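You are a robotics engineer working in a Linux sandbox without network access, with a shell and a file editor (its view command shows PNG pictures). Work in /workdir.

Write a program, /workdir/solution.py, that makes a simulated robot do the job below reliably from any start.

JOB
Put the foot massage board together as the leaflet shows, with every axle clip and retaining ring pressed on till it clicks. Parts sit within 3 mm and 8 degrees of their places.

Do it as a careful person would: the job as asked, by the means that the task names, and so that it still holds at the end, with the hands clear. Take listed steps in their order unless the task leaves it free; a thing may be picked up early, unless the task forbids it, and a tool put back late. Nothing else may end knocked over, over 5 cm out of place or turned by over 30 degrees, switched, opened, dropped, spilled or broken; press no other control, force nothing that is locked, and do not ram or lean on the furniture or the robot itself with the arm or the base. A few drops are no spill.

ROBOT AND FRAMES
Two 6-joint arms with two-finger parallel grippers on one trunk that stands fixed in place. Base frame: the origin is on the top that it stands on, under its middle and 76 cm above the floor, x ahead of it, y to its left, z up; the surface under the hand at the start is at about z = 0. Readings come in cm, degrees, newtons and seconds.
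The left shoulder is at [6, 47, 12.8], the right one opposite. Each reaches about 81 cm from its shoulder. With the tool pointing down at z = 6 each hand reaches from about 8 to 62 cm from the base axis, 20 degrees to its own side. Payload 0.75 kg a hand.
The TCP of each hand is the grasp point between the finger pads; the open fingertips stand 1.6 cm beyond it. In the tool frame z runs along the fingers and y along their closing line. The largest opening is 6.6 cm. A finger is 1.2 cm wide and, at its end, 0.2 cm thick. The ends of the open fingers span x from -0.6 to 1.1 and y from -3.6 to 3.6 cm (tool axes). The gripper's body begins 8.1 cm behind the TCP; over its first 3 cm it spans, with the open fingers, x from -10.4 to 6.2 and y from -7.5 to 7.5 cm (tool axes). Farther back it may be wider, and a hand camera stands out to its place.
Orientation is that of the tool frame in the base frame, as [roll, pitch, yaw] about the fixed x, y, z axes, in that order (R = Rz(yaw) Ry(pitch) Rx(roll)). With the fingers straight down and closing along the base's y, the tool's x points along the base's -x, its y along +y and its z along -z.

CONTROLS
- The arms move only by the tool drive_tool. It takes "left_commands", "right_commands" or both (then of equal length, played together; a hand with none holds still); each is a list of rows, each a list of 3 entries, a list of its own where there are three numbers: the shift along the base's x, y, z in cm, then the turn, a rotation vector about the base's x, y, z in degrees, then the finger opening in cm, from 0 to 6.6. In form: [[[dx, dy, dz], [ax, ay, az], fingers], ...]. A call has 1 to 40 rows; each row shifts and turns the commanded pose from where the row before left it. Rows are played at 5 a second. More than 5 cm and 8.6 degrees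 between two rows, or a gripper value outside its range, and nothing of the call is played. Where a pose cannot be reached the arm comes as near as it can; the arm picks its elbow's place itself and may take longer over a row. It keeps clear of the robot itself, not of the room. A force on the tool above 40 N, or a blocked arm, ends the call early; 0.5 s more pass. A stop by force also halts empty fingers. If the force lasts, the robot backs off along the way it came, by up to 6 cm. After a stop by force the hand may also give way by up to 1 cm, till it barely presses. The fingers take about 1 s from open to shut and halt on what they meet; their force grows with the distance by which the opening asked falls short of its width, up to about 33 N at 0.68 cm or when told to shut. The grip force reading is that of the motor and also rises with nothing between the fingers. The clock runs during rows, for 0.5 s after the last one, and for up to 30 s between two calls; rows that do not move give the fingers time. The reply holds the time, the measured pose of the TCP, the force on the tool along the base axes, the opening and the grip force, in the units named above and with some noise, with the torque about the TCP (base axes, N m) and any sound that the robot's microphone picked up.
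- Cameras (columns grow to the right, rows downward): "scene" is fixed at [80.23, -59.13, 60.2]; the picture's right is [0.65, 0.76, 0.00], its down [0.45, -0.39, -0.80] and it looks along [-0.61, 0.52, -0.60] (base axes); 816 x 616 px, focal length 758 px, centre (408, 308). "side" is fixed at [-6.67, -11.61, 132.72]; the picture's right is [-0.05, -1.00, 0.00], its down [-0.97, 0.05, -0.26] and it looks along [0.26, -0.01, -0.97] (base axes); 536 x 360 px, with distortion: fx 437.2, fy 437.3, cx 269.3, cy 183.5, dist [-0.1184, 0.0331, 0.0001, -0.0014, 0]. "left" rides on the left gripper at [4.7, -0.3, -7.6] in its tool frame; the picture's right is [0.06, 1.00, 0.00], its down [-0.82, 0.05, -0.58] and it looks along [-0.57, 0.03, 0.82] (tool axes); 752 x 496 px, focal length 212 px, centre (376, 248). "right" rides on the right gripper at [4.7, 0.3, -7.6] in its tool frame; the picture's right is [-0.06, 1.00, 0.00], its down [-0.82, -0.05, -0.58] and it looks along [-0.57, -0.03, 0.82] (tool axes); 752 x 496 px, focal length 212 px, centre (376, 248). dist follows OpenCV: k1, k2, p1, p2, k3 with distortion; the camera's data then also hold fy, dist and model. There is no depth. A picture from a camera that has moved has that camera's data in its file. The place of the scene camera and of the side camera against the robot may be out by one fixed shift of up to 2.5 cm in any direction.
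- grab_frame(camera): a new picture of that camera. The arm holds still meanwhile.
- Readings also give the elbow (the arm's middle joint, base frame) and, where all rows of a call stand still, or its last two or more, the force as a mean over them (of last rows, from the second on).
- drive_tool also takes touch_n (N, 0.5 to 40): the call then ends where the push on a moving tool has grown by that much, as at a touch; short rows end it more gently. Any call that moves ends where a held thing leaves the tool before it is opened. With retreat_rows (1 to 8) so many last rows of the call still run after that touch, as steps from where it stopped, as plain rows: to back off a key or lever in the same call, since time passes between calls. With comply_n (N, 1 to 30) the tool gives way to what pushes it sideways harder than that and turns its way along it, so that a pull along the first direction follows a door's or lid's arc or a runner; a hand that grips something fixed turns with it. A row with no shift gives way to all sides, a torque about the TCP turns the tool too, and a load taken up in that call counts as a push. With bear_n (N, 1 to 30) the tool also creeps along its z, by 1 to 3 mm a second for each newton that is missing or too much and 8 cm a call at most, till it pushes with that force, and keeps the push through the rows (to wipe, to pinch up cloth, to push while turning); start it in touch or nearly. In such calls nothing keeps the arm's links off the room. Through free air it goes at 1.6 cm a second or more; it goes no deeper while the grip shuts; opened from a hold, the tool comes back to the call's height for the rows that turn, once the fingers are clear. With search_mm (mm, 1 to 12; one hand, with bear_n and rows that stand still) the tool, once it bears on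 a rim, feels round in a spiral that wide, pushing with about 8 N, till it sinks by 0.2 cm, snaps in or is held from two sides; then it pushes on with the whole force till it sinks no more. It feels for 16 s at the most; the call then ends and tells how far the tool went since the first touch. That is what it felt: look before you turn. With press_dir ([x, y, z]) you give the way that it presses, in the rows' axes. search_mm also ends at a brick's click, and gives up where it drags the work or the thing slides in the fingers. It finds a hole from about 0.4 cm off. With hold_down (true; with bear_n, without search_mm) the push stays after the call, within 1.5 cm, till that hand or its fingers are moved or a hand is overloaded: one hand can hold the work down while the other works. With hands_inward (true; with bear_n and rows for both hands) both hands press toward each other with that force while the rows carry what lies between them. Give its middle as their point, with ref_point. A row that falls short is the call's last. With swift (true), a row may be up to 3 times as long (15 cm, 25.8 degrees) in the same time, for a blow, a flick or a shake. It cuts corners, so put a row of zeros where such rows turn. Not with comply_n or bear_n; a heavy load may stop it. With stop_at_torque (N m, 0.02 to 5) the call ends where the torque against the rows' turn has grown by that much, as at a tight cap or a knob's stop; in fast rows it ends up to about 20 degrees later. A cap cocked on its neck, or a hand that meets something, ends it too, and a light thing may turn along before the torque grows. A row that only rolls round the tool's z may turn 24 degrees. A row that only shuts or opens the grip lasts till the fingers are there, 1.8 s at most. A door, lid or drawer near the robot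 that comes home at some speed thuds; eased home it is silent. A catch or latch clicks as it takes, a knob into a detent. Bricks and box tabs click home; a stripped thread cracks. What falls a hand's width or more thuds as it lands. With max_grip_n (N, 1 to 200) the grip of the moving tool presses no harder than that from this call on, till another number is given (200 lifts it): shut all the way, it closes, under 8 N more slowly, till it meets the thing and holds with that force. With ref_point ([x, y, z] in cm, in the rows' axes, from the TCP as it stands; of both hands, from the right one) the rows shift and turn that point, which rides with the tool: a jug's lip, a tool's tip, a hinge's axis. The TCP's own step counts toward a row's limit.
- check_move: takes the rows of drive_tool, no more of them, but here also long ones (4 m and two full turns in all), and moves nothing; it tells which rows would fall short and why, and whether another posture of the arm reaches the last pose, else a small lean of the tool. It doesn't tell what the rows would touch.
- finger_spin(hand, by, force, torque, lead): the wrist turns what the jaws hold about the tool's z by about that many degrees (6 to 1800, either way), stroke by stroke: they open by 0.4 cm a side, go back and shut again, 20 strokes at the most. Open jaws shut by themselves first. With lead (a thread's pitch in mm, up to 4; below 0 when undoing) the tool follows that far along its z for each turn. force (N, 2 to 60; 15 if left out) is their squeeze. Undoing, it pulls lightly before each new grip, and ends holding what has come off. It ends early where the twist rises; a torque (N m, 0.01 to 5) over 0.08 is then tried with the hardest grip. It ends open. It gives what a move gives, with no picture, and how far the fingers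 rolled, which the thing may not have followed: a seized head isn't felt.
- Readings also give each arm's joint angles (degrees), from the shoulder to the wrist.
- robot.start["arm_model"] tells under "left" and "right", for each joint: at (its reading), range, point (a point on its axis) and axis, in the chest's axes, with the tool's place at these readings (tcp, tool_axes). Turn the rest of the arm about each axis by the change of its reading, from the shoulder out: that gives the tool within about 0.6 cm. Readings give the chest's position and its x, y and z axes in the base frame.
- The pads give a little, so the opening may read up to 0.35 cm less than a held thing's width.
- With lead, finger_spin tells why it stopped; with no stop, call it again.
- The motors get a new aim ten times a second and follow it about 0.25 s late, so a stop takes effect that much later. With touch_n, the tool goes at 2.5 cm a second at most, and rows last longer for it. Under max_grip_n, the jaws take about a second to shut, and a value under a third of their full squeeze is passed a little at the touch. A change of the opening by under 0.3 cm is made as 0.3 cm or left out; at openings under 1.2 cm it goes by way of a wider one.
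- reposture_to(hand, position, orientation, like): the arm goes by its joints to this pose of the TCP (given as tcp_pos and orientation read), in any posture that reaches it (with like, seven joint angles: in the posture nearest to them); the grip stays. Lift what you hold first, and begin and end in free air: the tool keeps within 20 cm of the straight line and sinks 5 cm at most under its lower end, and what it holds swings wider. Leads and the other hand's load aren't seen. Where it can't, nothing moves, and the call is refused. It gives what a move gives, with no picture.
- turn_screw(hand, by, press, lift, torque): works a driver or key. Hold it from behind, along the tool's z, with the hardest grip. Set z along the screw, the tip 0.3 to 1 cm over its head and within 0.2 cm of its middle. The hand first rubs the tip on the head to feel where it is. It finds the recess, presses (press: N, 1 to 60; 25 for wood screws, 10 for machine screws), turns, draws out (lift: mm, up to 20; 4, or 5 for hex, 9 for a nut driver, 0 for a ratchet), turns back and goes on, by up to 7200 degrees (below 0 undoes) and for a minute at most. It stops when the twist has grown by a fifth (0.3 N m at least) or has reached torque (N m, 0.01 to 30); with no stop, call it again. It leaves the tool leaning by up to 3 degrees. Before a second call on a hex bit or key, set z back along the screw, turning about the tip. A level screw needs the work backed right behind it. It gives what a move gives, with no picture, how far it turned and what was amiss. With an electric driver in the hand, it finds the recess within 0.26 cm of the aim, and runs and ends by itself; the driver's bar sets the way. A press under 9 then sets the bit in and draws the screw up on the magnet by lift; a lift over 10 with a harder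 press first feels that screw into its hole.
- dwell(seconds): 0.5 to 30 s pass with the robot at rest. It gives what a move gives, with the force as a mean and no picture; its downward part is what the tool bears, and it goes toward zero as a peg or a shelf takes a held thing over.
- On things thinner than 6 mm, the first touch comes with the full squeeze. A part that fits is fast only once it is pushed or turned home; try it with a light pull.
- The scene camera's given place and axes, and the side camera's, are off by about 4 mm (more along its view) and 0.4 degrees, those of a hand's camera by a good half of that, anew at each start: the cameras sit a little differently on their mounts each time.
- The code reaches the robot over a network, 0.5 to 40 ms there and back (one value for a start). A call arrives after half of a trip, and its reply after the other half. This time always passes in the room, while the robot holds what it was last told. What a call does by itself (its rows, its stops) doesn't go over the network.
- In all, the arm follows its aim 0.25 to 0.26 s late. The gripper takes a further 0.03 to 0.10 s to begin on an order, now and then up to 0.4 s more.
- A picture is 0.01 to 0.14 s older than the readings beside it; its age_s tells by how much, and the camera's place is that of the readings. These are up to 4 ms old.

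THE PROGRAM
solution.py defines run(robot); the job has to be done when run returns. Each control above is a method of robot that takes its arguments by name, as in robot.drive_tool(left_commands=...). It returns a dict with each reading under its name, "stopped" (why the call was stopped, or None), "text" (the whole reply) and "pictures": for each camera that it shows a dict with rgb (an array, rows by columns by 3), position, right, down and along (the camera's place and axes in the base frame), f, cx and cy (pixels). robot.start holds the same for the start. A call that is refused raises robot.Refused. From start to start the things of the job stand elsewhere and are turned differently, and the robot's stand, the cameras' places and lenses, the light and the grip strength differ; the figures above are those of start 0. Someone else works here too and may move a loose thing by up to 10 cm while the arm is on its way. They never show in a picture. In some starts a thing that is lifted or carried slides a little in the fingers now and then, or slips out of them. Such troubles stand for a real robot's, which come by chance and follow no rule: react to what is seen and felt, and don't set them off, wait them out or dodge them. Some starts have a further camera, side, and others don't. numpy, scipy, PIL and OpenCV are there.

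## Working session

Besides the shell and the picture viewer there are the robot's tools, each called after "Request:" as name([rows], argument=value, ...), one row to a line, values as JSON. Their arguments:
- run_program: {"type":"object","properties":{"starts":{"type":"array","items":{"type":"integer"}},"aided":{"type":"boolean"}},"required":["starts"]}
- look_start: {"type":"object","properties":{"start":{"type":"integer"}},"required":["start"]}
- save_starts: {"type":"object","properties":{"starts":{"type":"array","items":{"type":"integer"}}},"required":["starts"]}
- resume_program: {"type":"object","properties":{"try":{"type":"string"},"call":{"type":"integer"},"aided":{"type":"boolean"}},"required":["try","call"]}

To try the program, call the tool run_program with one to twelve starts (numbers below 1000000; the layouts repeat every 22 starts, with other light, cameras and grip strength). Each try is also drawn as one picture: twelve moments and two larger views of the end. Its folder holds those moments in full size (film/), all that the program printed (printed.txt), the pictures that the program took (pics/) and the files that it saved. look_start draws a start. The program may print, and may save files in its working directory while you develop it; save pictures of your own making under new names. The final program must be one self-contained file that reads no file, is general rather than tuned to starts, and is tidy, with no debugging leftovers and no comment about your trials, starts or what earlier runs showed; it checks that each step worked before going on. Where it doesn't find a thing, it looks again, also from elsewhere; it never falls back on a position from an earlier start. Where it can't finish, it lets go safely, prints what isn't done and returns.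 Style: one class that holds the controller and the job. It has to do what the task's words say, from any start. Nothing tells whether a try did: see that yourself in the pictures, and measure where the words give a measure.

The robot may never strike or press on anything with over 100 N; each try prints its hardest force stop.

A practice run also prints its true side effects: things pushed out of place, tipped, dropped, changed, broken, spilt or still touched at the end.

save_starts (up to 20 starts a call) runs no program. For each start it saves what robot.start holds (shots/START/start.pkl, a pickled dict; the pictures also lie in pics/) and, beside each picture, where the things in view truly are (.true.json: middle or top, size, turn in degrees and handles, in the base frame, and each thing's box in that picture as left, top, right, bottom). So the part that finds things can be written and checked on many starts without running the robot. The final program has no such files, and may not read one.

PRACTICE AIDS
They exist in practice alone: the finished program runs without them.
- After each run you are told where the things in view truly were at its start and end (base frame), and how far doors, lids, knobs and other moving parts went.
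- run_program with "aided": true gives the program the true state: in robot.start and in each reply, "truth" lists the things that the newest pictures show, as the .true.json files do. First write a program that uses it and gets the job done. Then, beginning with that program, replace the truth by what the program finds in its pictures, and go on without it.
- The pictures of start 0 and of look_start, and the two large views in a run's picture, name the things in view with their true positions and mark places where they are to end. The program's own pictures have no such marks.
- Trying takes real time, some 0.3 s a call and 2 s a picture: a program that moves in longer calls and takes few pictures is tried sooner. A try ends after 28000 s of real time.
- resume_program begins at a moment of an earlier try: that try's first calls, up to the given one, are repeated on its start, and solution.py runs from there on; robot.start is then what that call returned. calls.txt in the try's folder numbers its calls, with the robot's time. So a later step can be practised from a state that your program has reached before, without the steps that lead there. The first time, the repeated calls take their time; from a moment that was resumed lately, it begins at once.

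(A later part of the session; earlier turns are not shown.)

```bash
cd /workdir && cat src/a_geometry.py src/b_shapes.py
```

```text
"""Puts the foot massage board together: rollers, axle clips, balls, retaining rings.

Lengths are in cm, angles in radians, poses are 4 x 4 matrices. The hand cameras find
everything by fitting known outlines to picture edges. Views of the board also calibrate
each arm's joint offsets, so that what is seen and what is commanded agree.
"""
import re
from contextlib import suppress
from types import SimpleNamespace as Record

import cv2
import numpy as np
from scipy.spatial import ConvexHull
from scipy.spatial.transform import Rotation

DEG = np.pi / 180
X, Y, Z = np.eye(3)
inv = np.linalg.inv
norm = np.linalg.norm


# ---------------------------------------------------------------- poses and solids

def pose(shift=(0, 0, 0), turn=(0, 0, 0)):
    """The pose with this position and this rotation vector."""
    matrix = np.eye(4)
    matrix[:3, :3] = cv2.Rodrigues(np.array(turn, float))[0]
    matrix[:3, 3] = shift
    return matrix


def apply(matrix, points):
    return points @ np.swapaxes(matrix[..., :3, :3], -1, -2) + matrix[..., None, :3, 3]


def between(start, end):
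    """Shift and rotation vector, in the outer axes, that lead from one pose to another."""
    turn = Rotation.from_matrix(end[:3, :3] @ start[:3, :3].T).as_rotvec()
    return np.r_[end[:3, 3] - start[:3, 3], turn]


def moved(start, step):
    """A pose shifted, and turned about its own origin, in the outer axes."""
    end = pose(turn=step[3:] if len(step) > 3 else (0, 0, 0)) @ start
    end[:3, 3] = start[:3, 3] + step[:3]
    return end


def box(centre, size):
    return (np.array(list(np.ndindex(2, 2, 2))) - .5) * size + centre


def lathe(profile, centre=(0, 0), sides=40):
    """Corners of a body turned about z; the profile lists (radius, height)."""
    angle = np.arange(sides) * 2 * np.pi / sides
    return np.vstack([np.c_[centre[0] + r * np.cos(angle), centre[1] + r * np.sin(angle),
                            np.full(sides, z)] for r, z in profile])


def taper(*levels):
    """Corners of a finger section; a level is (z, least x, most x, least y, most y)."""
    return np.array([(x, y, z) for z, x0, x1, y0, y1 in levels
                     for x in (x0, x1) for y in (y0, y1)], float)


def solid(corners, *rims):
    """A convex body; one can look through it where all its rims overlap."""
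    return [corners, *rims]


def placed(solids, matrix):
    return [[apply(matrix, points) for points in body] for body in solids]


# ---------------------------------------------------------------- the arm

UPPER_ARM, FOREARM, HAND = np.array([5.955, 0, 30.]), 30., 19.98
JOINT_AXES = (Z, Y, Y, Z, Y, Z)
LINKS = (0 * Z, UPPER_ARM, FOREARM * Z, 0 * Z, 0 * Z, HAND * Z)
LOWEST = np.array([-170, -95, 33, -150, 12, -168]) * DEG
HIGHEST = np.array([170, 65, 168, 150, 121, 168]) * DEG
SAG = np.array([0, .6, .3, 0, 0, 0]) * DEG
STIFFNESS = np.array([200, 330, 330, 60, 105, 30]) * 100
STRETCH = 59.8
DOWN = pose(turn=np.pi * Y)


def forward(shoulder, joints):
    """The tool's pose at these joint angles, and each joint's (point, axis)."""
    tool, hinges = pose(shoulder), []
    for axis, link, angle in zip(JOINT_AXES, LINKS, joints):
        hinges.append((tool[:3, 3], tool[:3, :3] @ axis))
        tool = tool @ pose(turn=axis * angle) @ pose(link)
    return tool, np.array(hinges)


def inverse(shoulder, tools, stretch=60.58):
    """Elbow-up joint angles for a stack of tool poses; too far ones are drawn in."""
    x, y, z = np.moveaxis(tools[..., :3, 3] - HAND * tools[..., :3, 2] - shoulder, -1, 0)
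    waist, rise = np.arctan2(y, x), np.arctan2(np.hypot(x, y), z)
    upper = norm(UPPER_ARM)
    reach = np.clip(np.sqrt(x * x + y * y + z * z), 2, stretch)
    lift = rise - np.arccos((upper ** 2 + reach ** 2 - FOREARM ** 2) / (2 * upper * reach))
    lift -= np.arctan2(UPPER_ARM[0], UPPER_ARM[2])
    fore = rise + np.arccos((FOREARM ** 2 + reach ** 2 - upper ** 2) / (2 * FOREARM * reach))
    cw, sw, cf, sf = np.cos(waist), np.sin(waist), np.cos(fore), np.sin(fore)
    axes = np.array([[cw * cf, sw * cf, -sf], [-sw, cw, 0 * cw], [cw * sf, sw * sf, cf]])
    wrist = np.moveaxis(axes, (0, 1), (-2, -1)) @ tools[..., :3, :3]
    return np.stack([waist, lift, fore - lift,
                     np.arctan2(wrist[..., 1, 2], wrist[..., 0, 2]),
                     np.arccos(np.clip(wrist[..., 2, 2], -1, 1)),
                     np.arctan2(wrist[..., 2, 1], -wrist[..., 2, 0])], -1)


def play(joints):
    """How far each joint trails its command; the shoulder's friction grows with its load."""
    out = UPPER_ARM[2] * np.sin(joints[1] + .2) + FOREARM * np.sin(joints[1] + joints[2])
    return np.array([.14, .38 + .015 * out, .42, .16, .3, .17]) * DEG


# ---------------------------------------------------------------- the hand

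WIDEST = 6.6
FINGERTIP = taper((1.55, -.21, .775, 0, .17), (-2, -.81, 1.5, 0, 1.675))
FINGER = [taper((1.6, -.25, .8, 0, .25), (-4.5, -1.5, 2., 0, 2.7)),
          taper((-4.3, -1.5, 2., 0, 2.7), (-5.1, -2.5, 2.9, 0, 2.7), (-8, -2.5, 2.9, 0, 2.7))]


BODY = [box((0, 0, -9.6), (6, 15.8, 3.8)), box((-6.7, 0, -11.5), (8.4, 6, 3.6)),
        box((4.6, 0, -8.6), (4.2, 2.2, 3.2)), box((0, 0, -16), (7, 8, 10))]
POLE = [solid(lathe([(r, 0), (r, top)])) for r, top in ((5.7, 5), (4.8, 30))]
PEDESTAL = [solid(lathe([(9.8, 0), (9.8, 19)]))]
PAD_X, FINGER_END = .15, 1.55
GRIP_ROOM = .9
PRESS_LEANS = (0, 10, -10, 20, -20, 30, -30)


def fingers(sections, gap):
    return [solid((corners + gap / 2 * Y) * (1, side, 1)) for corners in sections
            for side in (1, -1)]


def hand_points(*gaps):
    """Points all over the hand, densest at the fingertips, for testing its clearance."""
    def lattice(corners, *shares):
        corners = corners.reshape(2, 2, 2, 3)
        weights = [np.c_[1 - share, share] for share in shares]
        return np.einsum("ai,bj,ck,ijkl->abcl", *weights, corners).reshape(-1, 3)

    def even(count):
        return np.linspace(0, 1, count)

    finger = np.vstack([lattice(FINGER[0], even(7) ** 1.7, even(3), even(2)),
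                        lattice(FINGER[1][4:], even(2), even(3), even(2))])
    finger = np.vstack([finger + gap / 2 * Y for gap in gaps])
    body = [lattice(corners, *(even(int(size / 3) + 2) for size in np.ptp(corners, axis=0)))
            for corners in BODY]
    return np.vstack([finger, finger * (1, -1, 1), *body])


# ---------------------------------------------------------------- the board and its parts

PLATE_TOP = 2.
RIBBED_X, FLUTED_X, FORK_Y = -10., -3.5, 5.4
LARGE_CUPS, SMALL_CUPS = ((3.6, 3.7), (10.2, -3.7)), ((3.6, -3.7), (10.2, 3.7))


def fork(x, y):
    prongs = [box((x + side * .7725, y, 3.315), (.625, 1.39, 2.63)) for side in (1, -1)]
    return [solid(corners) for corners in prongs + [box((x, y, 2.845), (2.17, 1.39, 1.69))]]


def cup(centre, radius, step):
    rims = [lathe([(radius - .695, z)], centre) for z in (PLATE_TOP, step + .56)]
    return [solid(lathe([(r, PLATE_TOP), (r, z)], centre), *rims)
            for r, z in ((radius, step), (radius - .39, step + .56))]


FITTINGS = sum([fork(x, y) for x in (RIBBED_X, FLUTED_X) for y in (FORK_Y, -FORK_Y)]
               + [cup(centre, 2.55, 2.92) for centre in LARGE_CUPS]
               + [cup(centre, 2.15, 2.52) for centre in SMALL_CUPS], [])
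PLATE = [solid(np.vstack([lathe([(1.97, .19), (1.97, 1.89)], (x, y), 24)
                          for x in (11.975, -11.975) for y in (5.775, -5.775)]))]
BOARD = [("dark", FITTINGS), ("grey", PLATE)]


def turns(axis, degrees):
    return np.array([pose(turn=angle * DEG * axis) for angle in degrees])


def combined(first, second):
    return (first[:, None] @ second).reshape(-1, 4, 4)


def grasps(leans, depth, closing=X):
    """Tool poses in a part's frame: jaws along closing, leant about that line."""
    start = pose(turn=np.cross(Y, closing) * np.pi / 2) @ DOWN
    return start @ turns(Y, leans) @ pose((-PAD_X, 0, -depth))


def roller(name, colour, x):
    body = placed([solid(lathe([(1.85, -4.5), (1.85, 4.5)]))], pose(turn=np.pi / 2 * X))
    axle = [solid(box((0, 0, 0), (.7, 12, .7)))]
    return Record(name=name, colour=colour, solids=body + axle, looks=body, core=3.5, radius=5.4,
                  seats=[pose((x, 0, 4.1))], entry=2.7, slant=0., drop=0., clicks=False,
                  twins=combined(turns(Z, (0, 180)), turns(Y, range(0, 360, 10))),
                  grasps=grasps((0, 15, -15), .6), widths=[3.7] * 3,
                  rests=[pose(1.85 * Z)], yaws=[range(0, 180, 10)], tips=1.)


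def ball(name, radius, cups):
    def mirrored_room(eye):
        normals = lathe([(1, 0)]) + eye / norm(eye)
        return [solid(radius * normals / norm(normals, axis=1, keepdims=True))]

    sphere = lathe([(radius * np.cos(a), radius * np.sin(a)) for a in np.linspace(-1.5, 1.5, 9)], sides=16)
    leans = np.concatenate([turns(X, (0, 15, -15, 30, -30)), turns(Y, (15, -15))])
    return Record(name=name, colour="steel", solids=[solid(sphere)], looks=mirrored_room,
                  core=.7 * radius, radius=radius,
                  seats=[pose((*centre, PLATE_TOP + radius)) for centre in cups], entry=1.2,
                  slant=0., drop=.6, clicks=False, twins=combined(turns(Z, range(0, 360, 15)), leans),
                  grasps=grasps((0,), .8), widths=[2 * radius],
                  rests=[pose(radius * Z)], yaws=[(0,)], tips=0.)


def ring(name, colour, radius, height, hole, cups, step):
    top, leans = height / 2, range(0, 360, 10)
    body = [solid(lathe([(radius, -top), (radius, top - .3), (radius - .3, top)]),
                  lathe([(hole, top)]), lathe([(hole, top - .4)]), lathe([(radius - .35, -top)]))]
    return Record(name=name, colour=colour, solids=body, looks=body, core=radius, radius=radius,
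                  seats=[pose((*centre, step + top)) for centre in cups], entry=.9, slant=0.,
                  drop=0., clicks=True, press_gap=2 * hole + .3,
                  presses=pose(top * Z) @ grasps(PRESS_LEANS, FINGER_END),
                  twins=turns(Z, range(0, 360, 15)), grasps=grasps(leans, 1.),
                  widths=[2 * radius] * len(leans),
                  rests=[pose(top * Z), pose(radius * Z, np.pi / 2 * X), pose(top * Z, np.pi * X)],
                  yaws=[(0,), range(0, 360, 15), (0,)], tips=10.)


def clip():
    legs = [box((side * 1.335, 0, 0), (.43, 1.4, 1.66)) for side in (1, -1)]
    body = [solid(corners) for corners in legs + [box((0, 0, .63), (3.1, 1.4, .4))]]
    leans, half = range(0, 360, 10), range(0, 180, 15)
    return Record(name="axle clip", colour="red", solids=body, looks=body, core=1.4, radius=1.9,
                  seats=[pose((x, y, 4.37)) for x in (RIBBED_X, FLUTED_X) for y in (FORK_Y, -FORK_Y)],
                  entry=1.4, slant=.17, drop=0., clicks=True, press_gap=0., twins=turns(Z, (0, 180)),
                  presses=combined(pose(.83 * Z) @ turns(X, PRESS_LEANS), grasps(PRESS_LEANS, FINGER_END, Y)),
                  grasps=np.concatenate([grasps(leans[:1], 1.05), grasps(leans[1:], 1.25),
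                                         grasps(leans, 1.25, Y)]),
                  widths=[3.1] * len(leans) + [1.4] * len(leans),
                  rests=[pose(.83 * Z), pose(.7 * Z, np.pi / 2 * X), pose(.83 * Z, np.pi * X),
                         pose(1.55 * Z, np.pi / 2 * Y)],
                  yaws=[half, range(0, 360, 15), half, range(0, 360, 15)], tips=1.)


# The kinds of parts in the leaflet's order. looks: what shows of one in a picture; seats: their
# places on the board; entry: how far above its seat a part is lined up; twins: turns that leave
# it alike; rests and yaws: the ways it can lie; tips: by how many degrees it may lie aslant.
KINDS = [roller("ribbed roller", "blue", RIBBED_X), roller("fluted roller", "dark", FLUTED_X),
         clip(), ball("large steel ball", 1.8, LARGE_CUPS), ball("small steel ball", 1.4, SMALL_CUPS),
         ring("large retaining ring", "orange", 2.55, 1.9, 1.66, LARGE_CUPS, 2.92),
         ring("small retaining ring", "green", 2.15, 1.7, 1.3, SMALL_CUPS, 2.52)]

# Colours are judged on logarithms, counted from the table's. A test takes red minus green, blue
# minus green and green, and gives margins that must all be positive. Across an edge the tone,
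# a weighted sum of red, green and blue, drops by at least the contrast.
COLOURS = dict(
    dark=Record(test=lambda r, b, g: [-g - .55, b - r - .05], tone=(-.33, -.34, -.33), contrast=.4),
    grey=Record(test=lambda r, b, g: [b - r - .25], tone=(-1, 0, 1), contrast=.12),
    steel=Record(test=lambda r, b, g: [b - r - .14, r + .4, .25 - r], tone=(-1, 0, 1), contrast=.12),
    red=Record(test=lambda r, b, g: [r - .38, b + .12], tone=(1, -1, 0), contrast=.25),
    orange=Record(test=lambda r, b, g: [r - .28, -b - .1], tone=(1, 0, -1), contrast=.25),
    green=Record(test=lambda r, b, g: [-r - .3, .1 - b], tone=(-1, 1, 0), contrast=.25),
    blue=Record(test=lambda r, b, g: [b - r - .7], tone=(-1, 0, 1), contrast=.25),
    glint=Record(test=lambda r, b, g: [g - .3, b - r - .14]),
    wood=Record(test=lambda r, b, g: [.11 - b + r, .22 - abs(r), g + 1.2]),
    tray=Record(test=lambda r, b, g: [r - b - .09]))
EDGE_NOISE = .6
REGRASP = 4.
ATTEMPTS = 10
SWEEPS = (31, 24, 38)
TOUCH, PUSH_IN_GRIP, PUSH_WITH_TIPS = 14, 28, 36
TRAY_TOP = .9
CLUTTER_TOP, LEAFLET_SLOPE = 17, 66 * DEG
ROBOT_FRONT, WORK_FRONT = 18., 41.
MAP_CORNER, MAP_EXTENT = np.array([-8., -76.]), np.array([80, 152])
```

```bash
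cd /workdir && cat src/c_vision.py src/d_search.py src/e_terrain.py
```

```text
# ---------------------------------------------------------------- outlines in pictures

def project(view, points):
    return points[..., :2] / points[..., 2:] * view.f + view.centre


def sample(image, pixels):
    pixels = pixels.astype(np.float32)
    return cv2.remap(image, pixels[..., 0], pixels[..., 1], cv2.INTER_LINEAR,
                     borderMode=cv2.BORDER_REPLICATE)


def grown(mask, radius):
    size = 2 * int(round(radius)) + 1
    return cv2.dilate(mask, cv2.getStructuringElement(cv2.MORPH_ELLIPSE, (size, size)))


def contour(view, points):
    """The corners that outline a convex body in the camera's frame, cut off at the lens."""
    front = points[:, 2] > 1
    if not front.any():
        return None
    if not front.all():
        a, b = points[front][:, None], points[~front][None]
        cuts = a + (b - a) * (a[..., 2:] - 1) / (a[..., 2:] - b[..., 2:])
        points = np.vstack([points[front], cuts.reshape(-1, 3)])
    order = cv2.convexHull(project(view, points).astype(np.float32), returnPoints=False)
    return points[order[:, 0]]


def silhouette(view, solids, place):
    """Each body's contour and rims; solids may depend on where they are seen from."""
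    matrix = inv(view.camera) @ place
    solids = solids(inv(matrix)[:3, 3]) if callable(solids) else solids
    bodies = ([contour(view, points) for points in body] for body in placed(solids, matrix))
    return [body if all(rim is not None for rim in body) else body[:1]
            for body in bodies if body[0] is not None]


def paint(view, solids, place):
    """The mask of the pixels that these solids cover."""
    mask = np.zeros(view.size, np.uint8)
    for body in silhouette(view, solids, place):
        shapes = [cv2.fillConvexPoly(np.zeros_like(mask), np.round(project(view, ring) * 8)
                                     .astype(np.int32), 1, cv2.LINE_8, 3) for ring in body]
        mask |= shapes[0] & ~np.bitwise_and.reduce(shapes[1:]) if body[1:] else shapes[0]
    return mask


def covered(view, things, margin=3):
    """The view with the pixels hidden too that these (solids, pose) cover."""
    mask = np.zeros(view.size, np.uint8)
    for solids, place in things:
        mask |= paint(view, solids, place)
    return Record(**{**vars(view), "hidden": view.hidden | grown(mask, margin)})


def polygon(view, corners):
    """Pixel corners, side lengths and outward side normals of a contour."""
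    start = project(view, corners)
    side = np.roll(start, -1, 0) - start
    length = norm(side, axis=1) + 1e-9
    return start, length, np.c_[side[:, 1], -side[:, 0]] / length[:, None]


def outside(polygons, pixels):
    """Signed pixel distance from a silhouette, capped at 5."""
    distance = np.full(len(pixels), 5.)
    for body in polygons:
        corners = body[0][0]
        near = ((pixels > corners.min(0) - 5) & (pixels < corners.max(0) + 5)).all(1)
        beyond = [(pixels[near] @ normal.T - (normal * start).sum(1)).max(1)
                  for start, _, normal in body]
        own = np.maximum(beyond[0], -np.max(beyond[1:], 0)) if body[1:] else beyond[0]
        distance[near] = np.minimum(distance[near], own)
    return distance


def outline(view, solids, place, spacing):
    """Points along the visible outline (camera frame) and its outward normals there."""
    bodies = silhouette(view, solids, place)
    polygons = [[polygon(view, ring) for ring in body] for body in bodies]
    points, normals = [np.zeros((0, 3))], [np.zeros((0, 2))]
    for body, shapes in zip(bodies, polygons):
        for number, (ring, (_, length, normal)) in enumerate(zip(body, shapes)):
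            ends = np.r_[0, np.cumsum(length)]
            stops = np.arange(spacing / 2, ends[-1], spacing)
            side = np.searchsorted(ends, stops) - 1
            a, b, share = ring[side], np.roll(ring, -1, 0)[side], (stops - ends[side]) / length[side]
            share = share * a[:, 2] / (share * a[:, 2] + (1 - share) * b[:, 2])
            points.append(a + share[:, None] * (b - a))
            normals.append(-normal[side] if number else normal[side])
    points, normals = np.vstack(points), np.vstack(normals)
    pixels = project(view, points)
    keep = ((pixels > 4) & (pixels < np.array(view.size[::-1]) - 5)).all(1)
    for along in (-3, 0, 3):
        column, row = np.round(pixels[keep] + along * normals[keep]).astype(int).T
        keep[keep] = view.hidden[row, column] == 0
    points, normals, pixels = points[keep], normals[keep], pixels[keep]
    on, out, under = outside(polygons, np.vstack(
        [pixels + along * normals for along in (0, 2.5, -1.5)])).reshape(3, -1)
    keep = (abs(on) < .05) & (out > 1.8) & (under < -.3)
    return points[keep], normals[keep]


def edge_offsets(view, colour, pixels, normals, reach):
    """How far along each normal the colour's edge lies, and whether there is one."""
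    steps = np.arange(-reach - 1.5, reach + 1.6, .5)
    profile = sample(view.rgb, pixels[:, None] + steps[:, None] * normals[:, None])
    profile = np.log(profile + 6) @ COLOURS[colour].tone
    wide, narrow = profile[:, :-6] - profile[:, 6:], profile[:, 2:-4] - profile[:, 4:-2]
    steps = steps[3:-3]
    best = np.argmax((wide + narrow) * (1 - .5 * (steps / (reach + .5)) ** 2), 1)
    found = wide[np.arange(len(best)), best] > COLOURS[colour].contrast
    across = steps[best][:, None] + np.linspace(-1.75, 1.75, 8)
    rgb = sample(view.rgb, pixels[:, None] + across[..., None] * normals[:, None])
    rgb = rgb - rgb[:, -1:]
    inner = (rgb * rgb[:, :1]).sum(2) / ((rgb[:, :1] ** 2).sum(2) + 1e-6)
    return steps[best] - 2 + .5 * np.clip(inner, 0, 1).sum(1), found


def edge_clues(view, layers, place, pivot, spacing, reach):
    """Rows of: outline point and its effect on the edge (pivot's frame), offset, found."""
    into, rows = inv(pivot) @ view.camera, [np.zeros((0, 8))]
    for number, (colour, solids) in enumerate(layers):
        if number:
            view = covered(view, [(layers[number - 1][1], place)], 1)
        points, normals = outline(view, solids, place, spacing)
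        if len(points):
            push = np.c_[normals, -(normals * points[:, :2]).sum(1) / points[:, 2]]
            rows.append(np.column_stack([
                apply(into, points), (push * view.f / points[:, 2:]) @ into[:3, :3].T,
                *edge_offsets(view, colour, project(view, points), normals, reach)]))
    return np.vstack(rows)


def fit(views, layers, guess, pivot, spread, reaches, spacing=2., halo=.35):
    """Moves a model until its outline lies on the pictures' edges.

    layers: (colour, solids) from front to back. guess: the model's pose in the base frame.
    It may shift along and turn about the axes of pivot by about spread, and its outline may
    look wider or narrower all round by about halo pixels. The score is the share that fits.
    """
    place, change, prior = guess, np.zeros(6), np.diag(np.r_[spread, halo] ** -2.)
    for reach in reaches:
        clues = np.vstack([edge_clues(view, layers, place, pivot, spacing, reach) for view in views])
        points, push, offset, _ = np.hsplit(clues[clues[:, 7] > 0], (3, 6, 7))
        if len(points) < 10:
            return Record(pose=guess, score=0., edges=0)
        slope = np.c_[push, np.cross(points - change[:3], push), np.ones(len(push))]
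        offset, step = offset[:, 0], np.zeros(7)
        for rounds in range(2, 8):
            weight = 1 / (1 + ((offset - slope @ step) / max(.4, reach / rounds)) ** 2)
            weighted = slope.T * weight / EDGE_NOISE ** 2
            step = np.linalg.solve(weighted @ slope + prior,
                                   weighted @ offset - prior @ np.r_[change, 0])
        change[:3] += step[:3]
        change[3:] = between(np.eye(4), pose(turn=step[3:6]) @ pose(turn=change[3:]))[3:]
        place = pivot @ pose(change[:3], change[3:]) @ inv(pivot) @ guess
    edges = int((abs(offset - slope @ step) < .8).sum())
    known = weighted @ slope
    known = known[:6, :6] - np.outer(known[6, :6], known[6, :6]) / (known[6, 6] + prior[6, 6])
    return Record(pose=place, change=change, score=edges / len(clues), edges=edges,
                  information=known, halo=step[6])


# ---------------------------------------------------------------- searching pictures

def camera_pose(picture):
    axes = np.array([picture[name] for name in ("right", "down", "along")]).T
    return pose(picture["position"], Rotation.from_matrix(axes).as_rotvec())


def develop(picture):
    return Record(rgb=picture["rgb"].astype(np.float32), size=picture["rgb"].shape[:2],
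                  f=picture["f"], centre=np.array([picture["cx"], picture["cy"]]) - .5)


def wood_colour(views):
    """The log colour that the table has in one camera's views."""
    logs = np.log(np.vstack([view.rgb[::6, ::6].reshape(-1, 3) for view in views]) + 6)
    red, blue = logs[:, 0] - logs[:, 1], logs[:, 2] - logs[:, 1]
    return np.median(logs[(red > 0) & (red < .45) & (blue < -.1) & (blue > -.7) & (logs[:, 1] > 4)], 0)


def signs(view, colour):
    """For each pixel: 1 where it has this colour, -1 where not, 0 where it is hidden."""
    logs = np.log(view.rgb + 6) - view.arm.wood
    red, blue, light = logs[..., 0] - logs[..., 1], logs[..., 2] - logs[..., 1], logs[..., 1]
    margins = np.min(COLOURS[colour].test(red, blue, light), 0)
    return np.clip(margins / .08, -1, 1).astype(np.float32) * (1 - view.hidden)


def look_up(view, image, points):
    """The image's values in the directions of a grid of points; 0 outside of the view."""
    points = apply(inv(view.camera), points)
    pixels = np.clip(project(view, np.maximum(points, (-np.inf, -np.inf, .1))), -9, 9999)
    shown = (pixels > 0).all(-1) & (pixels < view.size[::-1]).all(-1) & (points[..., 2] > 1)
    return sample(image, pixels) * shown


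def grid(step, height=0.):
    """The middles of square cells all over the table, at this height."""
    x, y = MAP_CORNER[:, None, None] + (np.indices(np.round(MAP_EXTENT / step).astype(int)) + .5) * step
    return np.dstack([x, y, np.full_like(x, height)])


def nearness(view, points):
    """How much a view counts for these points."""
    return (20 / norm(points - view.camera[:3, 3], axis=-1)) ** 6


def mosaic(views, images, points, blur=0):
    """The views' signs merged over a grid of points, from -1 to 1."""
    votes = np.array([look_up(view, image, points) * nearness(view, points)
                      for view, image in zip(views, images)], np.float32)
    total, weight = (cv2.GaussianBlur(part.sum(0), (0, 0), blur + .1) for part in (votes, abs(votes)))
    return total / (weight + 1e-3)


def plan_view(view, centre, half, cell):
    """A made-up view from the same lens straight down at a level square around centre."""
    side = 2 * int(half / cell) + 1
    plan = Record(camera=pose(view.camera[:3, 3], np.pi * X), size=(side, side), centre=0,
                  f=(view.camera[2, 3] - centre[2]) / cell)
    plan.centre = side // 2 - project(plan, apply(inv(plan.camera), centre)[0])
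    row, column = (np.indices(plan.size) - side // 2) * cell
    plan.points = centre + np.dstack([column, -row, 0 * row])
    return plan


def match(views, layers, poses, centre, radius, reach, cell, band):
    """Slides each pose's silhouette over the table; gives (score, pose), the best first."""
    scores = [0] * len(poses)
    for view in views:
        wide, tight = (plan_view(view, centre, half, cell) for half in (radius + reach, radius))
        for colour, solids in layers:
            image = look_up(view, signs(view, colour), wide.points)
            for number, guess in enumerate(poses):
                inside = paint(tight, solids, guess)
                around = grown(inside, band / cell) - inside
                pattern = np.float32(inside / max(inside.sum(), 1) - around / max(around.sum(), 1))
                scores[number] += cv2.matchTemplate(image, pattern, cv2.TM_CCORR)
    matches = []
    for score, guess in zip(scores, poses):
        row, column = np.array(np.unravel_index(score.argmax(), score.shape)) - len(score) // 2
        matches.append((score.max() / (2 * len(layers) * len(views)),
                        moved(guess, np.array([column, -row, 0]) * cell)))
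    return sorted(matches, key=lambda pair: -pair[0])


def blobs(views, kind):
    """Places where the views agree on a patch of the part's colour and size, the best first."""
    points = grid(.4, kind.rests[0][2, 3] + TRAY_TOP)
    image = mosaic(views, [signs(view, kind.colour) for view in views], points)
    distance = norm(np.indices((37, 37)) - 18, axis=0) * .4
    core, rim = distance < kind.core, abs(distance - kind.radius - .6) < .4
    score = cv2.filter2D(image, -1, np.float32(core / core.sum() - rim / rim.sum())) / 2
    peaks = (score > .25) & (score == grown(score, 5))
    return points[peaks][np.argsort(-score[peaks])]


def best_views(views, point, count):
    """The nearest views that show all that is around a point."""
    def worth(view):
        shown = look_up(view, np.float32(1 - view.hidden), point + lathe([(2, 0)], sides=8)[None])
        return shown.mean() ** 4 * nearness(view, point)

    ranked = sorted(views, key=worth, reverse=True)[:count]
    return [view for view in ranked if worth(view) >= worth(ranked[0]) / 20]


def refit(views, kind, guess, shift, tilt):
    """A resting part's pose from its outline; it may be off by about shift cm and tilt degrees."""
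    turn = [1e-4] * 3 if kind.colour == "steel" else np.array([tilt, tilt, 10]) * DEG
    scale = views[0].f / norm(views[0].camera[:3, 3] - guess[:3, 3])
    return fit(views, [(kind.colour, kind.looks)], guess, pose(guess[:3, 3]),
               np.r_[shift, shift, .04 + .02 * tilt, turn], np.geomspace(max(3, 1.5 * shift * scale), 2, 5))


def identify(views, kind, point, floors, tilt):
    """The pose of a part near this point that suits the views best, with its score."""
    views = best_views(views, point, 3)
    poses = [pose((*point[:2], floor), yaw * DEG * Z) @ rest for floor in floors
             for rest, yaws in zip(kind.rests, kind.yaws) for yaw in yaws]
    finds = []
    for overlap, guess in match(views, [(kind.colour, kind.looks)], poses, point,
                                kind.radius + 2.5, 1.5, .12, .45)[:4]:
        found = refit(views, kind, guess, .3, tilt)
        finds.append(Record(kind=kind, pose=found.pose, score=found.score * overlap, tilt=tilt))
    return max(finds, key=lambda part: part.score)


# ---------------------------------------------------------------- the table as a height map

CELL = .2
MAP_POINTS = grid(CELL)
MAP_SIZE = MAP_POINTS.shape[:2]


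def cells(points):
    """Row and column of the map for points in the base frame."""
    index = ((points[..., :2] - MAP_CORNER) / CELL).astype(int)
    return np.clip(index[..., 0], 0, MAP_SIZE[0] - 1), np.clip(index[..., 1], 0, MAP_SIZE[1] - 1)


def raise_map(heights, solids, place):
    """Raises the map to the upper surface of these solids."""
    for corners, *_ in placed(solids, place):
        (top, left), (bottom, right) = cells(corners.min(0)), cells(corners.max(0))
        window = np.s_[top:bottom + 1, left:right + 1]
        faces = np.unique(ConvexHull(corners).equations.round(5) + 1e-6 * np.r_[Z, 0], axis=0)
        levels = -(MAP_POINTS[window] @ faces[:, :3].T + faces[:, 3]) / faces[:, 2]
        upper, lower = levels[..., faces[:, 2] > 0].min(-1), levels[..., faces[:, 2] < 0].max(-1)
        heights[window] = np.maximum(heights[window], np.where(upper > lower, upper, 0))


def map_ground(views, known):
    """The heights of trays and clutter; known lists the (solids, pose) that are neither."""
    clear, trays = [], []
    for view in views:
        masked, wood = covered(view, known, 4).hidden, signs(view, "wood") > 0
        free = np.uint8((cv2.blur(np.float32(wood), (3, 3)) > .5) | (masked > view.hidden))
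        clear.append(np.float32(cv2.erode(free, np.ones((3, 3)))))
        trays.append(signs(view, "tray") * (wood & (masked == 0)))

    def filled(height):
        points = grid(.8, height)
        return sum(look_up(view, image, points) * (nearness(view, points) > .004)
                   for view, image in zip(views, clear)) < .9

    # At the sides, all that no view sees through and that has support counts as solid. Clutter
    # ahead of the work cannot be seen from behind; it is taken to lean back as the leaflet does.
    foot, x = filled(.5), grid(.8)[..., 0]
    layer, hull = foot & (x > ROBOT_FRONT) & (x < WORK_FRONT), 0.
    for height in np.arange(1, CLUTTER_TOP + 1):
        layer = filled(height) & (cv2.dilate(np.uint8(layer), None, iterations=2) > 0)
        hull = np.where(layer, height + .5, hull)
    ahead = cv2.morphologyEx(np.uint8(foot & (x > WORK_FRONT)), cv2.MORPH_OPEN, np.ones((7, 7)))
    slope = np.cumsum(np.maximum.accumulate(ahead), 0) * .8 * np.tan(LEAFLET_SLOPE)
    tray = TRAY_TOP * (mosaic(views, trays, grid(.4, TRAY_TOP), 2) > 0)
    return np.max([cv2.resize(np.float32(part), MAP_SIZE[::-1], interpolation=cv2.INTER_NEAREST)
                   for part in (hull, np.minimum(slope, 30), tray)], 0)


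def headroom(points, heights):
    """How far the lowest of each set of points is above the map."""
    return (points[..., 2] - heights[cells(points)]).min(-1)


def way_out(tool):
    """The direction, as near to straight up as can be, in which open jaws leave a part."""
    way = Z - tool[2, 1] * tool[:3, 1]
    return way / norm(way)


def corners_of(kind):
    return np.vstack([body[0] for body in kind.solids])
```

```bash
cd /workdir && cat src/f_class.py
```

```text
class Assembly:
    """The controller and the job."""

    def __init__(self, robot):
        self.robot = robot
        self.arms = [self.new_arm(name) for name in ("left", "right")]
        self.boards, self.sightings, self.misfit = [], [], 0.
        self.loose, self.mounted = [], []
        self.ground = np.full(MAP_SIZE, CLUTTER_TOP, np.float32)
        self.doubtful, self.clicked, self.setbacks = False, False, 0
        self.random = np.random.default_rng(0)

    def new_arm(self, name):
        start = self.robot.start
        shoulder = np.add(start["chest position"], start["arm_model"][name]["point"][1])
        arm = Record(name=name, shoulder=shoulder, side=np.sign(shoulder[1]), lag=np.zeros(6),
                     opening=WIDEST, held=None, parked=False, wood=None,
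                     errors=np.zeros(12), usual=np.zeros(12),
                     doubt=np.r_[1.5 * DEG, [3 * DEG] * 5, .15, .15, .3, [.25 * DEG] * 3])
        self.read(arm, start)
        arm.mount = inv(self.tool(arm)) @ camera_pose(start["pictures"][name])
        return arm

    # ------------------------------------------------------------ moving

    @staticmethod
    def read(arm, reply):
        turn = Rotation.from_euler("xyz", reply[arm.name + "_orientation"], degrees=True)
        arm.joints = inverse(arm.shoulder, pose(reply[arm.name + "_tcp_pos"], turn.as_rotvec()))
        arm.gap, arm.force = reply[arm.name + "_finger_gap"], reply[arm.name + "_contact_force"]

    def call(self, control, **arguments):
        """Uses one of the robot's controls and listens for a click meanwhile."""
        try:
            reply = getattr(self.robot, control)(**arguments)
        except self.robot.Refused as refusal:
            raise InterruptedError(str(refusal)) from refusal
        self.clicked |= re.search(r"heard:.*(snap|click)", reply["text"]) is not None
        return reply

    @staticmethod
    def tool(arm):
        """Where the tool truly is."""
        return forward(arm.shoulder, arm.joints + arm.errors[:6])[0]

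    @staticmethod
    def levers(arm):
        """How far the tool moves, along x, y and z, for a turn of each joint."""
        tool, hinges = forward(arm.shoulder, arm.joints + arm.errors[:6])
        return np.cross(hinges[:, 1], tool[:3, 3] - hinges[:, 0]).T

    @staticmethod
    def solve(arm, tools):
        """The joint readings at which the tool truly has these poses, or comes nearest."""
        joints = inverse(arm.shoulder, tools, STRETCH) - arm.errors[:6]
        return np.clip(joints, LOWEST - 3 * DEG, HIGHEST + DEG)

    @staticmethod
    def reaches(arm, tools):
        joints = inverse(arm.shoulder, tools) - arm.errors[:6]
        return ((joints > LOWEST) & (joints < HIGHEST)).all(-1)

    def command(self, arm, aims, rest):
        """Plays rows through these commanded joint angles; raises InterruptedError at a stop."""
        aim, rows = arm.joints + arm.lag, []
        for stop in aims:
            step = between(*(forward(arm.shoulder, joints - SAG)[0] for joints in (aim, stop)))
            pieces = int(max(norm(step[:3]) / 4.8, norm(step[3:]) / (8.4 * DEG))) + 1
            step, aim = step / pieces, stop
            rows += [[step[:3].tolist(), (step[3:] / DEG).tolist(), arm.opening]] * pieces
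        rows += [[[0, 0, 0], [0, 0, 0], arm.opening]] * rest
        for first in range(0, len(rows), 40):
            reply = self.call("drive_tool", **{arm.name + "_commands": rows[first:first + 40]})
            self.read(arm, reply)
            if reply["stopped"]:
                arm.lag = np.zeros(6)
                raise InterruptedError(reply["stopped"])
        arm.lag = aim - arm.joints

    def drive(self, arm, path, rest=1):
        """Follows a path of joint readings, one a row, leading each joint by its friction."""
        before, last, lag, way, aims = arm.joints, arm.joints, arm.lag, np.zeros(6), []
        for joints in path:
            turning = abs(joints - last) > .04 * DEG
            way = np.where(turning, np.sign(joints - last), way)
            lag = np.where(turning, way * play(joints), lag)
            if not aims and abs(lag - arm.lag).max() > DEG:
                aims.append(last + lag)
            aims.append(joints + lag)
            last = joints
        self.command(arm, aims, rest)
        followed, limit = (abs(arm.joints - before) > .3 * DEG) & (way != 0), play(arm.joints)
        arm.lag = np.where(followed, way * limit, np.clip(arm.lag, -limit, limit))

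    def line(self, arm, goal):
        """Moves the tool straight to a pose, by about a centimetre a row."""
        start = self.tool(arm)
        step = between(start, goal)
        count = int(max(norm(step[:3]), norm(step[3:]) * 20)) + 1
        tools = np.array([moved(start, step * share) for share in np.arange(1, count + 1) / count])
        self.drive(arm, self.solve(arm, tools))

    def nudge(self, arm, goal, onward=(0, 0, 0)):
        """One short step: the big joints make up what is missing to the goal, and all go onward."""
        levers = self.levers(arm)[:, :3]
        miss = goal[:3, 3] - self.tool(arm)[:3, 3]
        step = np.linalg.solve(levers.T @ levers + np.eye(3), levers.T @ miss)
        here, there = self.solve(arm, np.array([goal, moved(goal, onward)]))
        self.drive(arm, [arm.joints + np.r_[step, 0, 0, 0] + there - here])

    def settle(self, arm, goal, within):
        """Brings the tool to within that many cm sideways of a pose, and about to its height."""
        miss = between(self.tool(arm), goal)
        if norm(miss[:3]) > .6 or norm(miss[3:]) > 1.2 * DEG:
            self.line(arm, goal)
        for _ in range(6):
            miss = (self.tool(arm) - goal)[:3, 3]
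            if arm.force[2] > TOUCH:
                raise InterruptedError("the hand met something on its way down")
            if norm(miss[:2]) < within and abs(miss[2]) < .4:
                break
            self.nudge(arm, moved(goal, np.clip(miss[2] - .1, -.25, .2) * Z))

    def lower(self, arm, goal, way=Z):
        """Comes down to a pose against this direction in short steps, until there or in touch.

        Gives the distance that is left.
        """
        left, stalls = (self.tool(arm) - goal)[:3, 3] @ way, 0
        while left > .08 and stalls < 2 and not self.clicked:
            before, step = left, min(left, .4)
            self.nudge(arm, moved(goal, left * way), -step * way)
            left = (self.tool(arm) - goal)[:3, 3] @ way
            stalls = stalls + 1 if before - left < .3 * step else 0
            if arm.force[2] > TOUCH:
                break
        return left

    def press(self, arm, hardest):
        """Pushes straight down, harder step by step, until a click; then eases off."""
        start = self.tool(arm)[2, 3]
        for _ in range(18):
            if self.clicked or arm.force[2] > hardest or start - self.tool(arm)[2, 3] > 1.5:
                break
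            self.command(arm, [arm.joints + arm.lag - 3.5 * self.levers(arm)[2] / STIFFNESS], 1)
        self.command(arm, [arm.joints], 1)

    def grip(self, arm, opening):
        """Opens or shuts the fingers and waits for them."""
        rest = 3 + int(abs(arm.gap - opening) * .8)
        arm.opening = float(np.clip(opening, 0, WIDEST))
        self.command(arm, [], rest)

    def back_out(self, arm, distance=5.):
        tool = self.tool(arm)
        self.line(arm, moved(tool, way_out(tool) * distance))

    def outer_points(self, arm):
        """Points on the hand and on what it holds, in the tool's frame."""
        held = [apply(arm.held.grip, corners_of(arm.held.kind))] if arm.held else []
        return np.vstack([hand_points(arm.gap, max(arm.gap, arm.opening)), *held])

    def swing(self, arm, goal):
        """Moves the tool up, across and down to a pose, as low as is safe."""
        def tools_at(path):
            return np.array([forward(arm.shoulder, joints + arm.errors[:6])[0] for joints in path])

        ends, points, heights = np.array([self.tool(arm), goal]), self.outer_points(arm), self.terrain().wide
        for height in range(6, 30, 2):
            raised = ends.copy()
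            raised[:, 2, 3] = np.maximum(ends[:, 2, 3], height)
            across = tools_at(np.linspace(*self.solve(arm, raised), 40))
            across[:, 2, 3] = np.maximum(across[:, 2, 3], height)
            if headroom(apply(tools_at(self.solve(arm, across)), points), heights).min() > 1.5:
                break
        tools = np.concatenate([np.linspace(ends[0], raised[0], 5), across, np.linspace(raised[1], ends[1], 5)])
        steps = np.array([between(a, b) for a, b in zip(tools, tools[1:])])
        length = np.r_[0, np.cumsum(np.maximum(norm(steps[:, :3], axis=1), norm(steps[:, 3:], axis=1) * 28))]
        count = int(length[-1] / 2.5) + 3
        speed = np.minimum(np.minimum(np.arange(count), np.arange(count)[::-1]) + 1, 3)
        stops = length[-1] * np.cumsum(speed) / speed.sum()
        path = [np.interp(stops, length, column) for column in self.solve(arm, tools).T]
        self.drive(arm, np.transpose(path), rest=2)

    def park(self, arm):
        if not arm.parked:
            self.swing(arm, pose(arm.shoulder + (22, 0, 14)) @ DOWN)
            arm.parked = True

    def travel(self, arm, goal):
        """Moves the tool to a pose, with the other arm out of the way."""
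        self.park(self.arms[arm is self.arms[0]])
        arm.parked = False
        self.swing(arm, goal)

    # ------------------------------------------------------------ seeing the board

    @staticmethod
    def camera(arm, joints):
        tool, hinges = forward(arm.shoulder, joints + arm.errors[:6])
        return tool @ arm.mount @ pose(arm.errors[6:9], arm.errors[9:]), hinges

    def photograph(self, arm):
        """Takes a picture with the arm's camera and masks its own fingers."""
        picture = self.call("grab_frame", camera=arm.name)["pictures"][arm.name]
        arm.joints = inverse(arm.shoulder, camera_pose(picture) @ inv(arm.mount))
        view = develop(picture)
        view.arm, view.joints, view.gap = arm, arm.joints, arm.gap
        self.update(view)
        return view

    def update(self, view):
        """Places a view by the arm's latest calibration."""
        view.camera = self.camera(view.arm, view.joints)[0]
        view.tool = forward(view.arm.shoulder, view.joints + view.arm.errors[:6])[0]
        view.hidden = grown(paint(view, fingers(FINGER, view.gap), view.tool), 3)
        view.hidden[-34:] = 1

    def viewpoint(self, arm, target, distance, turn=0., lean=0.):
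        """A safe tool pose in reach whose camera looks at the target from about that far."""
        out, points, heights = target - arm.shoulder, self.outer_points(arm), self.terrain().wide
        for distance in distance + np.arange(0, 15, 3):
            for tilt in np.arange(lean, 70 * DEG, 5 * DEG):
                tool = (pose(turn=np.arctan2(out[1], out[0]) * Z) @ pose(turn=(np.pi - tilt) * Y)
                        @ pose(turn=turn * Z))
                tool[:3, 3] = target - tool[:3, :3] @ (arm.mount[:3, 3] + distance * (Z - .14 * X))
                if self.reaches(arm, tool) and headroom(apply(tool, points), heights) > 3:
                    return tool
        return None

    def look(self, arm, *aim):
        """A view of a target, in a list that is empty if there is no safe place for it."""
        tool = self.viewpoint(arm, *aim)
        if tool is None:
            return []
        self.travel(arm, tool)
        return [self.photograph(arm)]

    def find_mount(self, arm, views):
        """Measures from the open fingertips' outline how the camera sits on the hand."""
        camera = inv(views[0].tool) @ views[0].camera
        views = [Record(**{**vars(view), "camera": camera}) for view in views]
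        for view in views:
            view.hidden = 1 - paint(view, fingers([box((0, .5, .6), (3, 3, 3))], view.gap), np.eye(4))
        gap = np.mean([view.gap for view in views])
        found = fit(views, [("dark", fingers([FINGERTIP], gap))], np.eye(4), camera,
                    (.3, .3, .4, 1e-3, 1e-3, 1e-3), (12, 8, 5, 3, 2), halo=.03)
        if found.score > .5:
            arm.usual[6:9] = arm.errors[6:9] = arm.errors[6:9] - found.change[:3]
            arm.doubt[6:9] = (.03, .03, .05)

    @property
    def board(self):
        x, y, yaw = self.boards[-1]
        return pose((x, y, 0), yaw * Z)

    def on_board(self):
        return [(kind.solids, self.board @ kind.seats[number]) for kind, number in self.mounted]

    def calibrate(self, sightings, boards):
        """The arms' errors and board places that explain these sightings best, and the misfit."""
        arms = [Record(**vars(arm)) for arm in self.arms]
        state = np.r_[arms[0].errors, arms[1].errors, np.ravel(boards)]
        usual = np.r_[arms[0].usual, arms[1].usual, np.ravel(boards)]
        prior = np.r_[arms[0].doubt, arms[1].doubt, np.full(state.size - 24, 100.)] ** -2
        for _ in range(6):
            arms[0].errors, arms[1].errors = state[:12], state[12:24]
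            normal, pull = np.diag(prior), prior * (usual - state)
            misfit = (prior * (usual - state) ** 2).sum()
            for seen in sightings:
                camera, hinges = self.camera(arms[seen.arm], seen.joints)
                own, place = 12 * seen.arm, 24 + 3 * seen.board
                x, y, yaw = state[place:place + 3]
                miss = between(np.eye(4), seen.matrix @ inv(pose((x, y, 0), yaw * Z)) @ camera)
                points, axes = np.vstack([hinges[:, 0], (x, y, 0)]), np.vstack([hinges[:, 1], Z])
                twists = np.hstack([np.cross(axes, camera[:3, 3] - points) @ camera[:3, :3],
                                    axes @ camera[:3, :3]]).T
                slope = np.zeros((6, state.size))
                slope[:, own:own + 12] = np.hstack([twists[:, :6], np.eye(6)])
                slope[:3, place:place + 2], slope[:, place + 2] = -camera[:2, :3].T, -twists[:, 6]
                square = miss @ seen.weight @ miss
                weighted = slope.T @ seen.weight / np.sqrt(1 + square / 20)
                normal, pull = normal + weighted @ slope, pull - weighted @ miss
                misfit += 40 * (np.sqrt(1 + square / 20) - 1)
            step = np.linalg.solve(normal, pull)
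            state = state + step
            if step @ pull < .3:
                break
        return state, misfit

    def learn(self, view, found):
        """Adds a sighting of the board, which may have been moved; false if it cannot be right."""
        wobble = np.diag(np.r_[[.06] * 3, [.12 * DEG] * 3] ** 2)
        weight = inv(inv(found.information + 1e-3 * np.eye(6)) + wobble)
        place = (*found.pose[:2, 3], np.arctan2(found.pose[1, 0], found.pose[0, 0]))
        matrix = inv(view.camera) @ found.pose
        for boards, allowed in [(self.boards, 14)] * bool(self.boards) + [(self.boards + [place], 35)]:
            seen = Record(arm=int(view.arm is self.arms[1]), joints=view.joints, matrix=matrix,
                          weight=weight, board=len(boards) - 1)
            state, misfit = self.calibrate(self.sightings + [seen], boards)
            if misfit - self.misfit < allowed:
                self.arms[0].errors, self.arms[1].errors = state[:12], state[12:24]
                self.boards, self.misfit = list(state[24:].reshape(-1, 3)), misfit
                self.sightings.append(seen)
                self.update(view)
                view.board = view.camera @ matrix
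                return True
        return False

    def see_board(self, view, search=False):
        """Finds the board where it is expected or, with search, anywhere in the picture."""
        def found_at(seen, guess, shift, reaches, least):
            found = fit([seen], BOARD, guess, seen.camera, [shift] * 3 + [2 * shift * DEG] * 3, reaches, 3.)
            return found.score > .62 and found.edges > least and self.learn(view, found)

        self.update(view)
        held, far = view.arm.held, (16, 12, 8, 5, 3, 2, 2)
        bare = covered(view, [(held.kind.solids, view.tool @ held.grip)] if held else [])
        if self.boards:
            seen = covered(bare, self.on_board())
            if found_at(seen, self.board, .3, (6, 4, 2, 2), 60) or found_at(seen, self.board, 1., far, 120):
                return True
        if not search:
            return False
        ahead = view.camera[:3, 3] + view.camera[:3, :3] @ (0, -.3, 1) * (view.camera[2, 3] - PLATE_TOP)
        poses = [pose((*ahead[:2], 0), yaw * Z) for yaw in np.arange(0, 360, 10) * DEG]
        for _, guess in match([bare], BOARD, poses, np.r_[ahead[:2], PLATE_TOP], 18, 30, .4, 1.2)[:4]:
            parts = [(kind.solids, guess @ kind.seats[number]) for kind, number in self.mounted]
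            if found_at(covered(bare, parts), guess, 3., far, 120):
                return True
        return False

    def study_board(self, arm):
        """Views of the board from several sides, which calibrate the arm."""
        views = []
        for along, distance, turn, lean in ((0, 30, 0, 0), (0, 24, 70, 0), (0, 22, -70, 0),
                                            (0, 20, 0, 25), (6, 18, 0, 0), (-6, 18, 0, 0)):
            target = apply(self.board, np.array([along, 0, PLATE_TOP]))[0]
            for view in self.look(arm, target, distance, turn * DEG, lean * DEG):
                self.see_board(view, search=True)
                views.append(view)
        return views

    # ------------------------------------------------------------ seeing the table

    def sweep(self, arm, x):
        """Views from above along a line over the arm's side of the table, the innermost first."""
        views = []
        for stop in [(21, 40), (21, 49)] + [(x, y) for y in range(51, -4, -9)]:
            target = np.r_[stop, PLATE_TOP] * (1, arm.side, 1)
            out = target - arm.shoulder
            views += self.look(arm, target, 30, np.arctan2(out[1], out[0]) + arm.side * np.pi / 2)
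        return views[::-1]

    def overview(self, x):
        """Sweeps with both arms and finds the board in the views."""
        views = []
        for arm in self.arms:
            own, seen = self.sweep(arm, x), False
            if arm.wood is None:
                arm.wood = wood_colour(own)
                self.find_mount(arm, own)
            for number, view in enumerate(own):
                seen |= self.see_board(view, search=not seen and number < 4)
            views += own
        return views

    def map_table(self, views):
        for view in views:
            self.update(view)
        things = [(part.kind.solids, part.pose) for part in self.loose]
        self.ground = map_ground(views, things + self.on_board() + [(FITTINGS + PLATE, self.board)])
        raise_map(self.ground, POLE, np.eye(4))
        for arm in self.arms:
            raise_map(self.ground, PEDESTAL, pose(arm.shoulder * (1, 1, 0)))

    def missing(self, kind):
        """How many parts of a kind are neither mounted, held nor known to lie somewhere."""
        known = ([own for own, _ in self.mounted] + [part.kind for part in self.loose]
                 + [arm.held.kind for arm in self.arms if arm.held])
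        return len(kind.seats) - sum(own is kind for own in known)

    def take_stock(self, views):
        """Finds the loose parts in these views and maps all else as obstacles."""
        for view in views:
            self.update(view)
        masked = [covered(view, self.on_board() + [(FITTINGS, self.board)], 1) for view in views]
        self.loose, finds = [], []
        for kind in filter(self.missing, KINDS):
            for point in blobs(masked, kind)[:self.missing(kind) + 5]:
                on_board = (abs(apply(inv(self.board), point)[0, :2]) < (14, 8)).all()
                lie = ((2, 3, 4), 12.) if on_board else ((0, TRAY_TOP), kind.tips)
                finds.append(identify(masked, kind, point, *lie))
        for part in sorted(finds, key=lambda part: -part.score):
            if part.score > .25 and self.missing(part.kind) and all(
                    norm(part.pose[:3, 3] - other.pose[:3, 3]) > 1.5 for other in self.loose):
                self.loose.append(part)
        self.map_table(views)
        self.doubtful = False

    def survey(self):
        """Calibrates both arms on the board and takes stock; true if there were views enough."""
        self.boards, self.sightings, self.misfit = [], [], 0.
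        views = self.overview(SWEEPS[self.setbacks % len(SWEEPS)])
        if not self.boards:
            raise InterruptedError("the board was not found")
        self.map_table(views)
        self.take_stock(views + self.study_board(self.arms[0]) + self.study_board(self.arms[1]))
        return len(self.sightings) > 2 * len(self.boards) + 8

    def look_again(self):
        """Takes stock anew, from more places as long as parts are missing."""
        views = []
        for x in SWEEPS:
            views += self.overview(x)
            self.take_stock(views)
            if not any(map(self.missing, KINDS)):
                break

    def see_held(self, view):
        """Measures how the part sits in the fingers, which let it slide and turn between them."""
        held = view.arm.held
        if held.kind.colour != "steel":
            place = view.tool @ held.grip
            pivot = moved(view.tool, place[:3, 3] - view.tool[:3, 3])
            found = fit([view], [(held.kind.colour, held.kind.looks)], place, pivot,
                        (.3, .05, .2, 2 * DEG, 8 * DEG, 2 * DEG), (10, 7, 4, 3, 2, 2))
            if found.score > .45:
                held.grip = inv(view.tool) @ found.pose

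    def see_seated(self, view, kind, seat):
        """Whether the view shows a part of this kind sitting in this seat."""
        place = (view.board if self.see_board(view) else self.board) @ seat
        if kind.colour == "steel":
            return (signs(view, "glint")[paint(view, kind.looks, place) > 0] > 0).sum() >= 3
        found = refit([view], kind, place, .2, 3.)
        return found.score > .4 and norm(found.change[:3]) < .4 and norm(found.change[3:5]) < 8 * DEG
```

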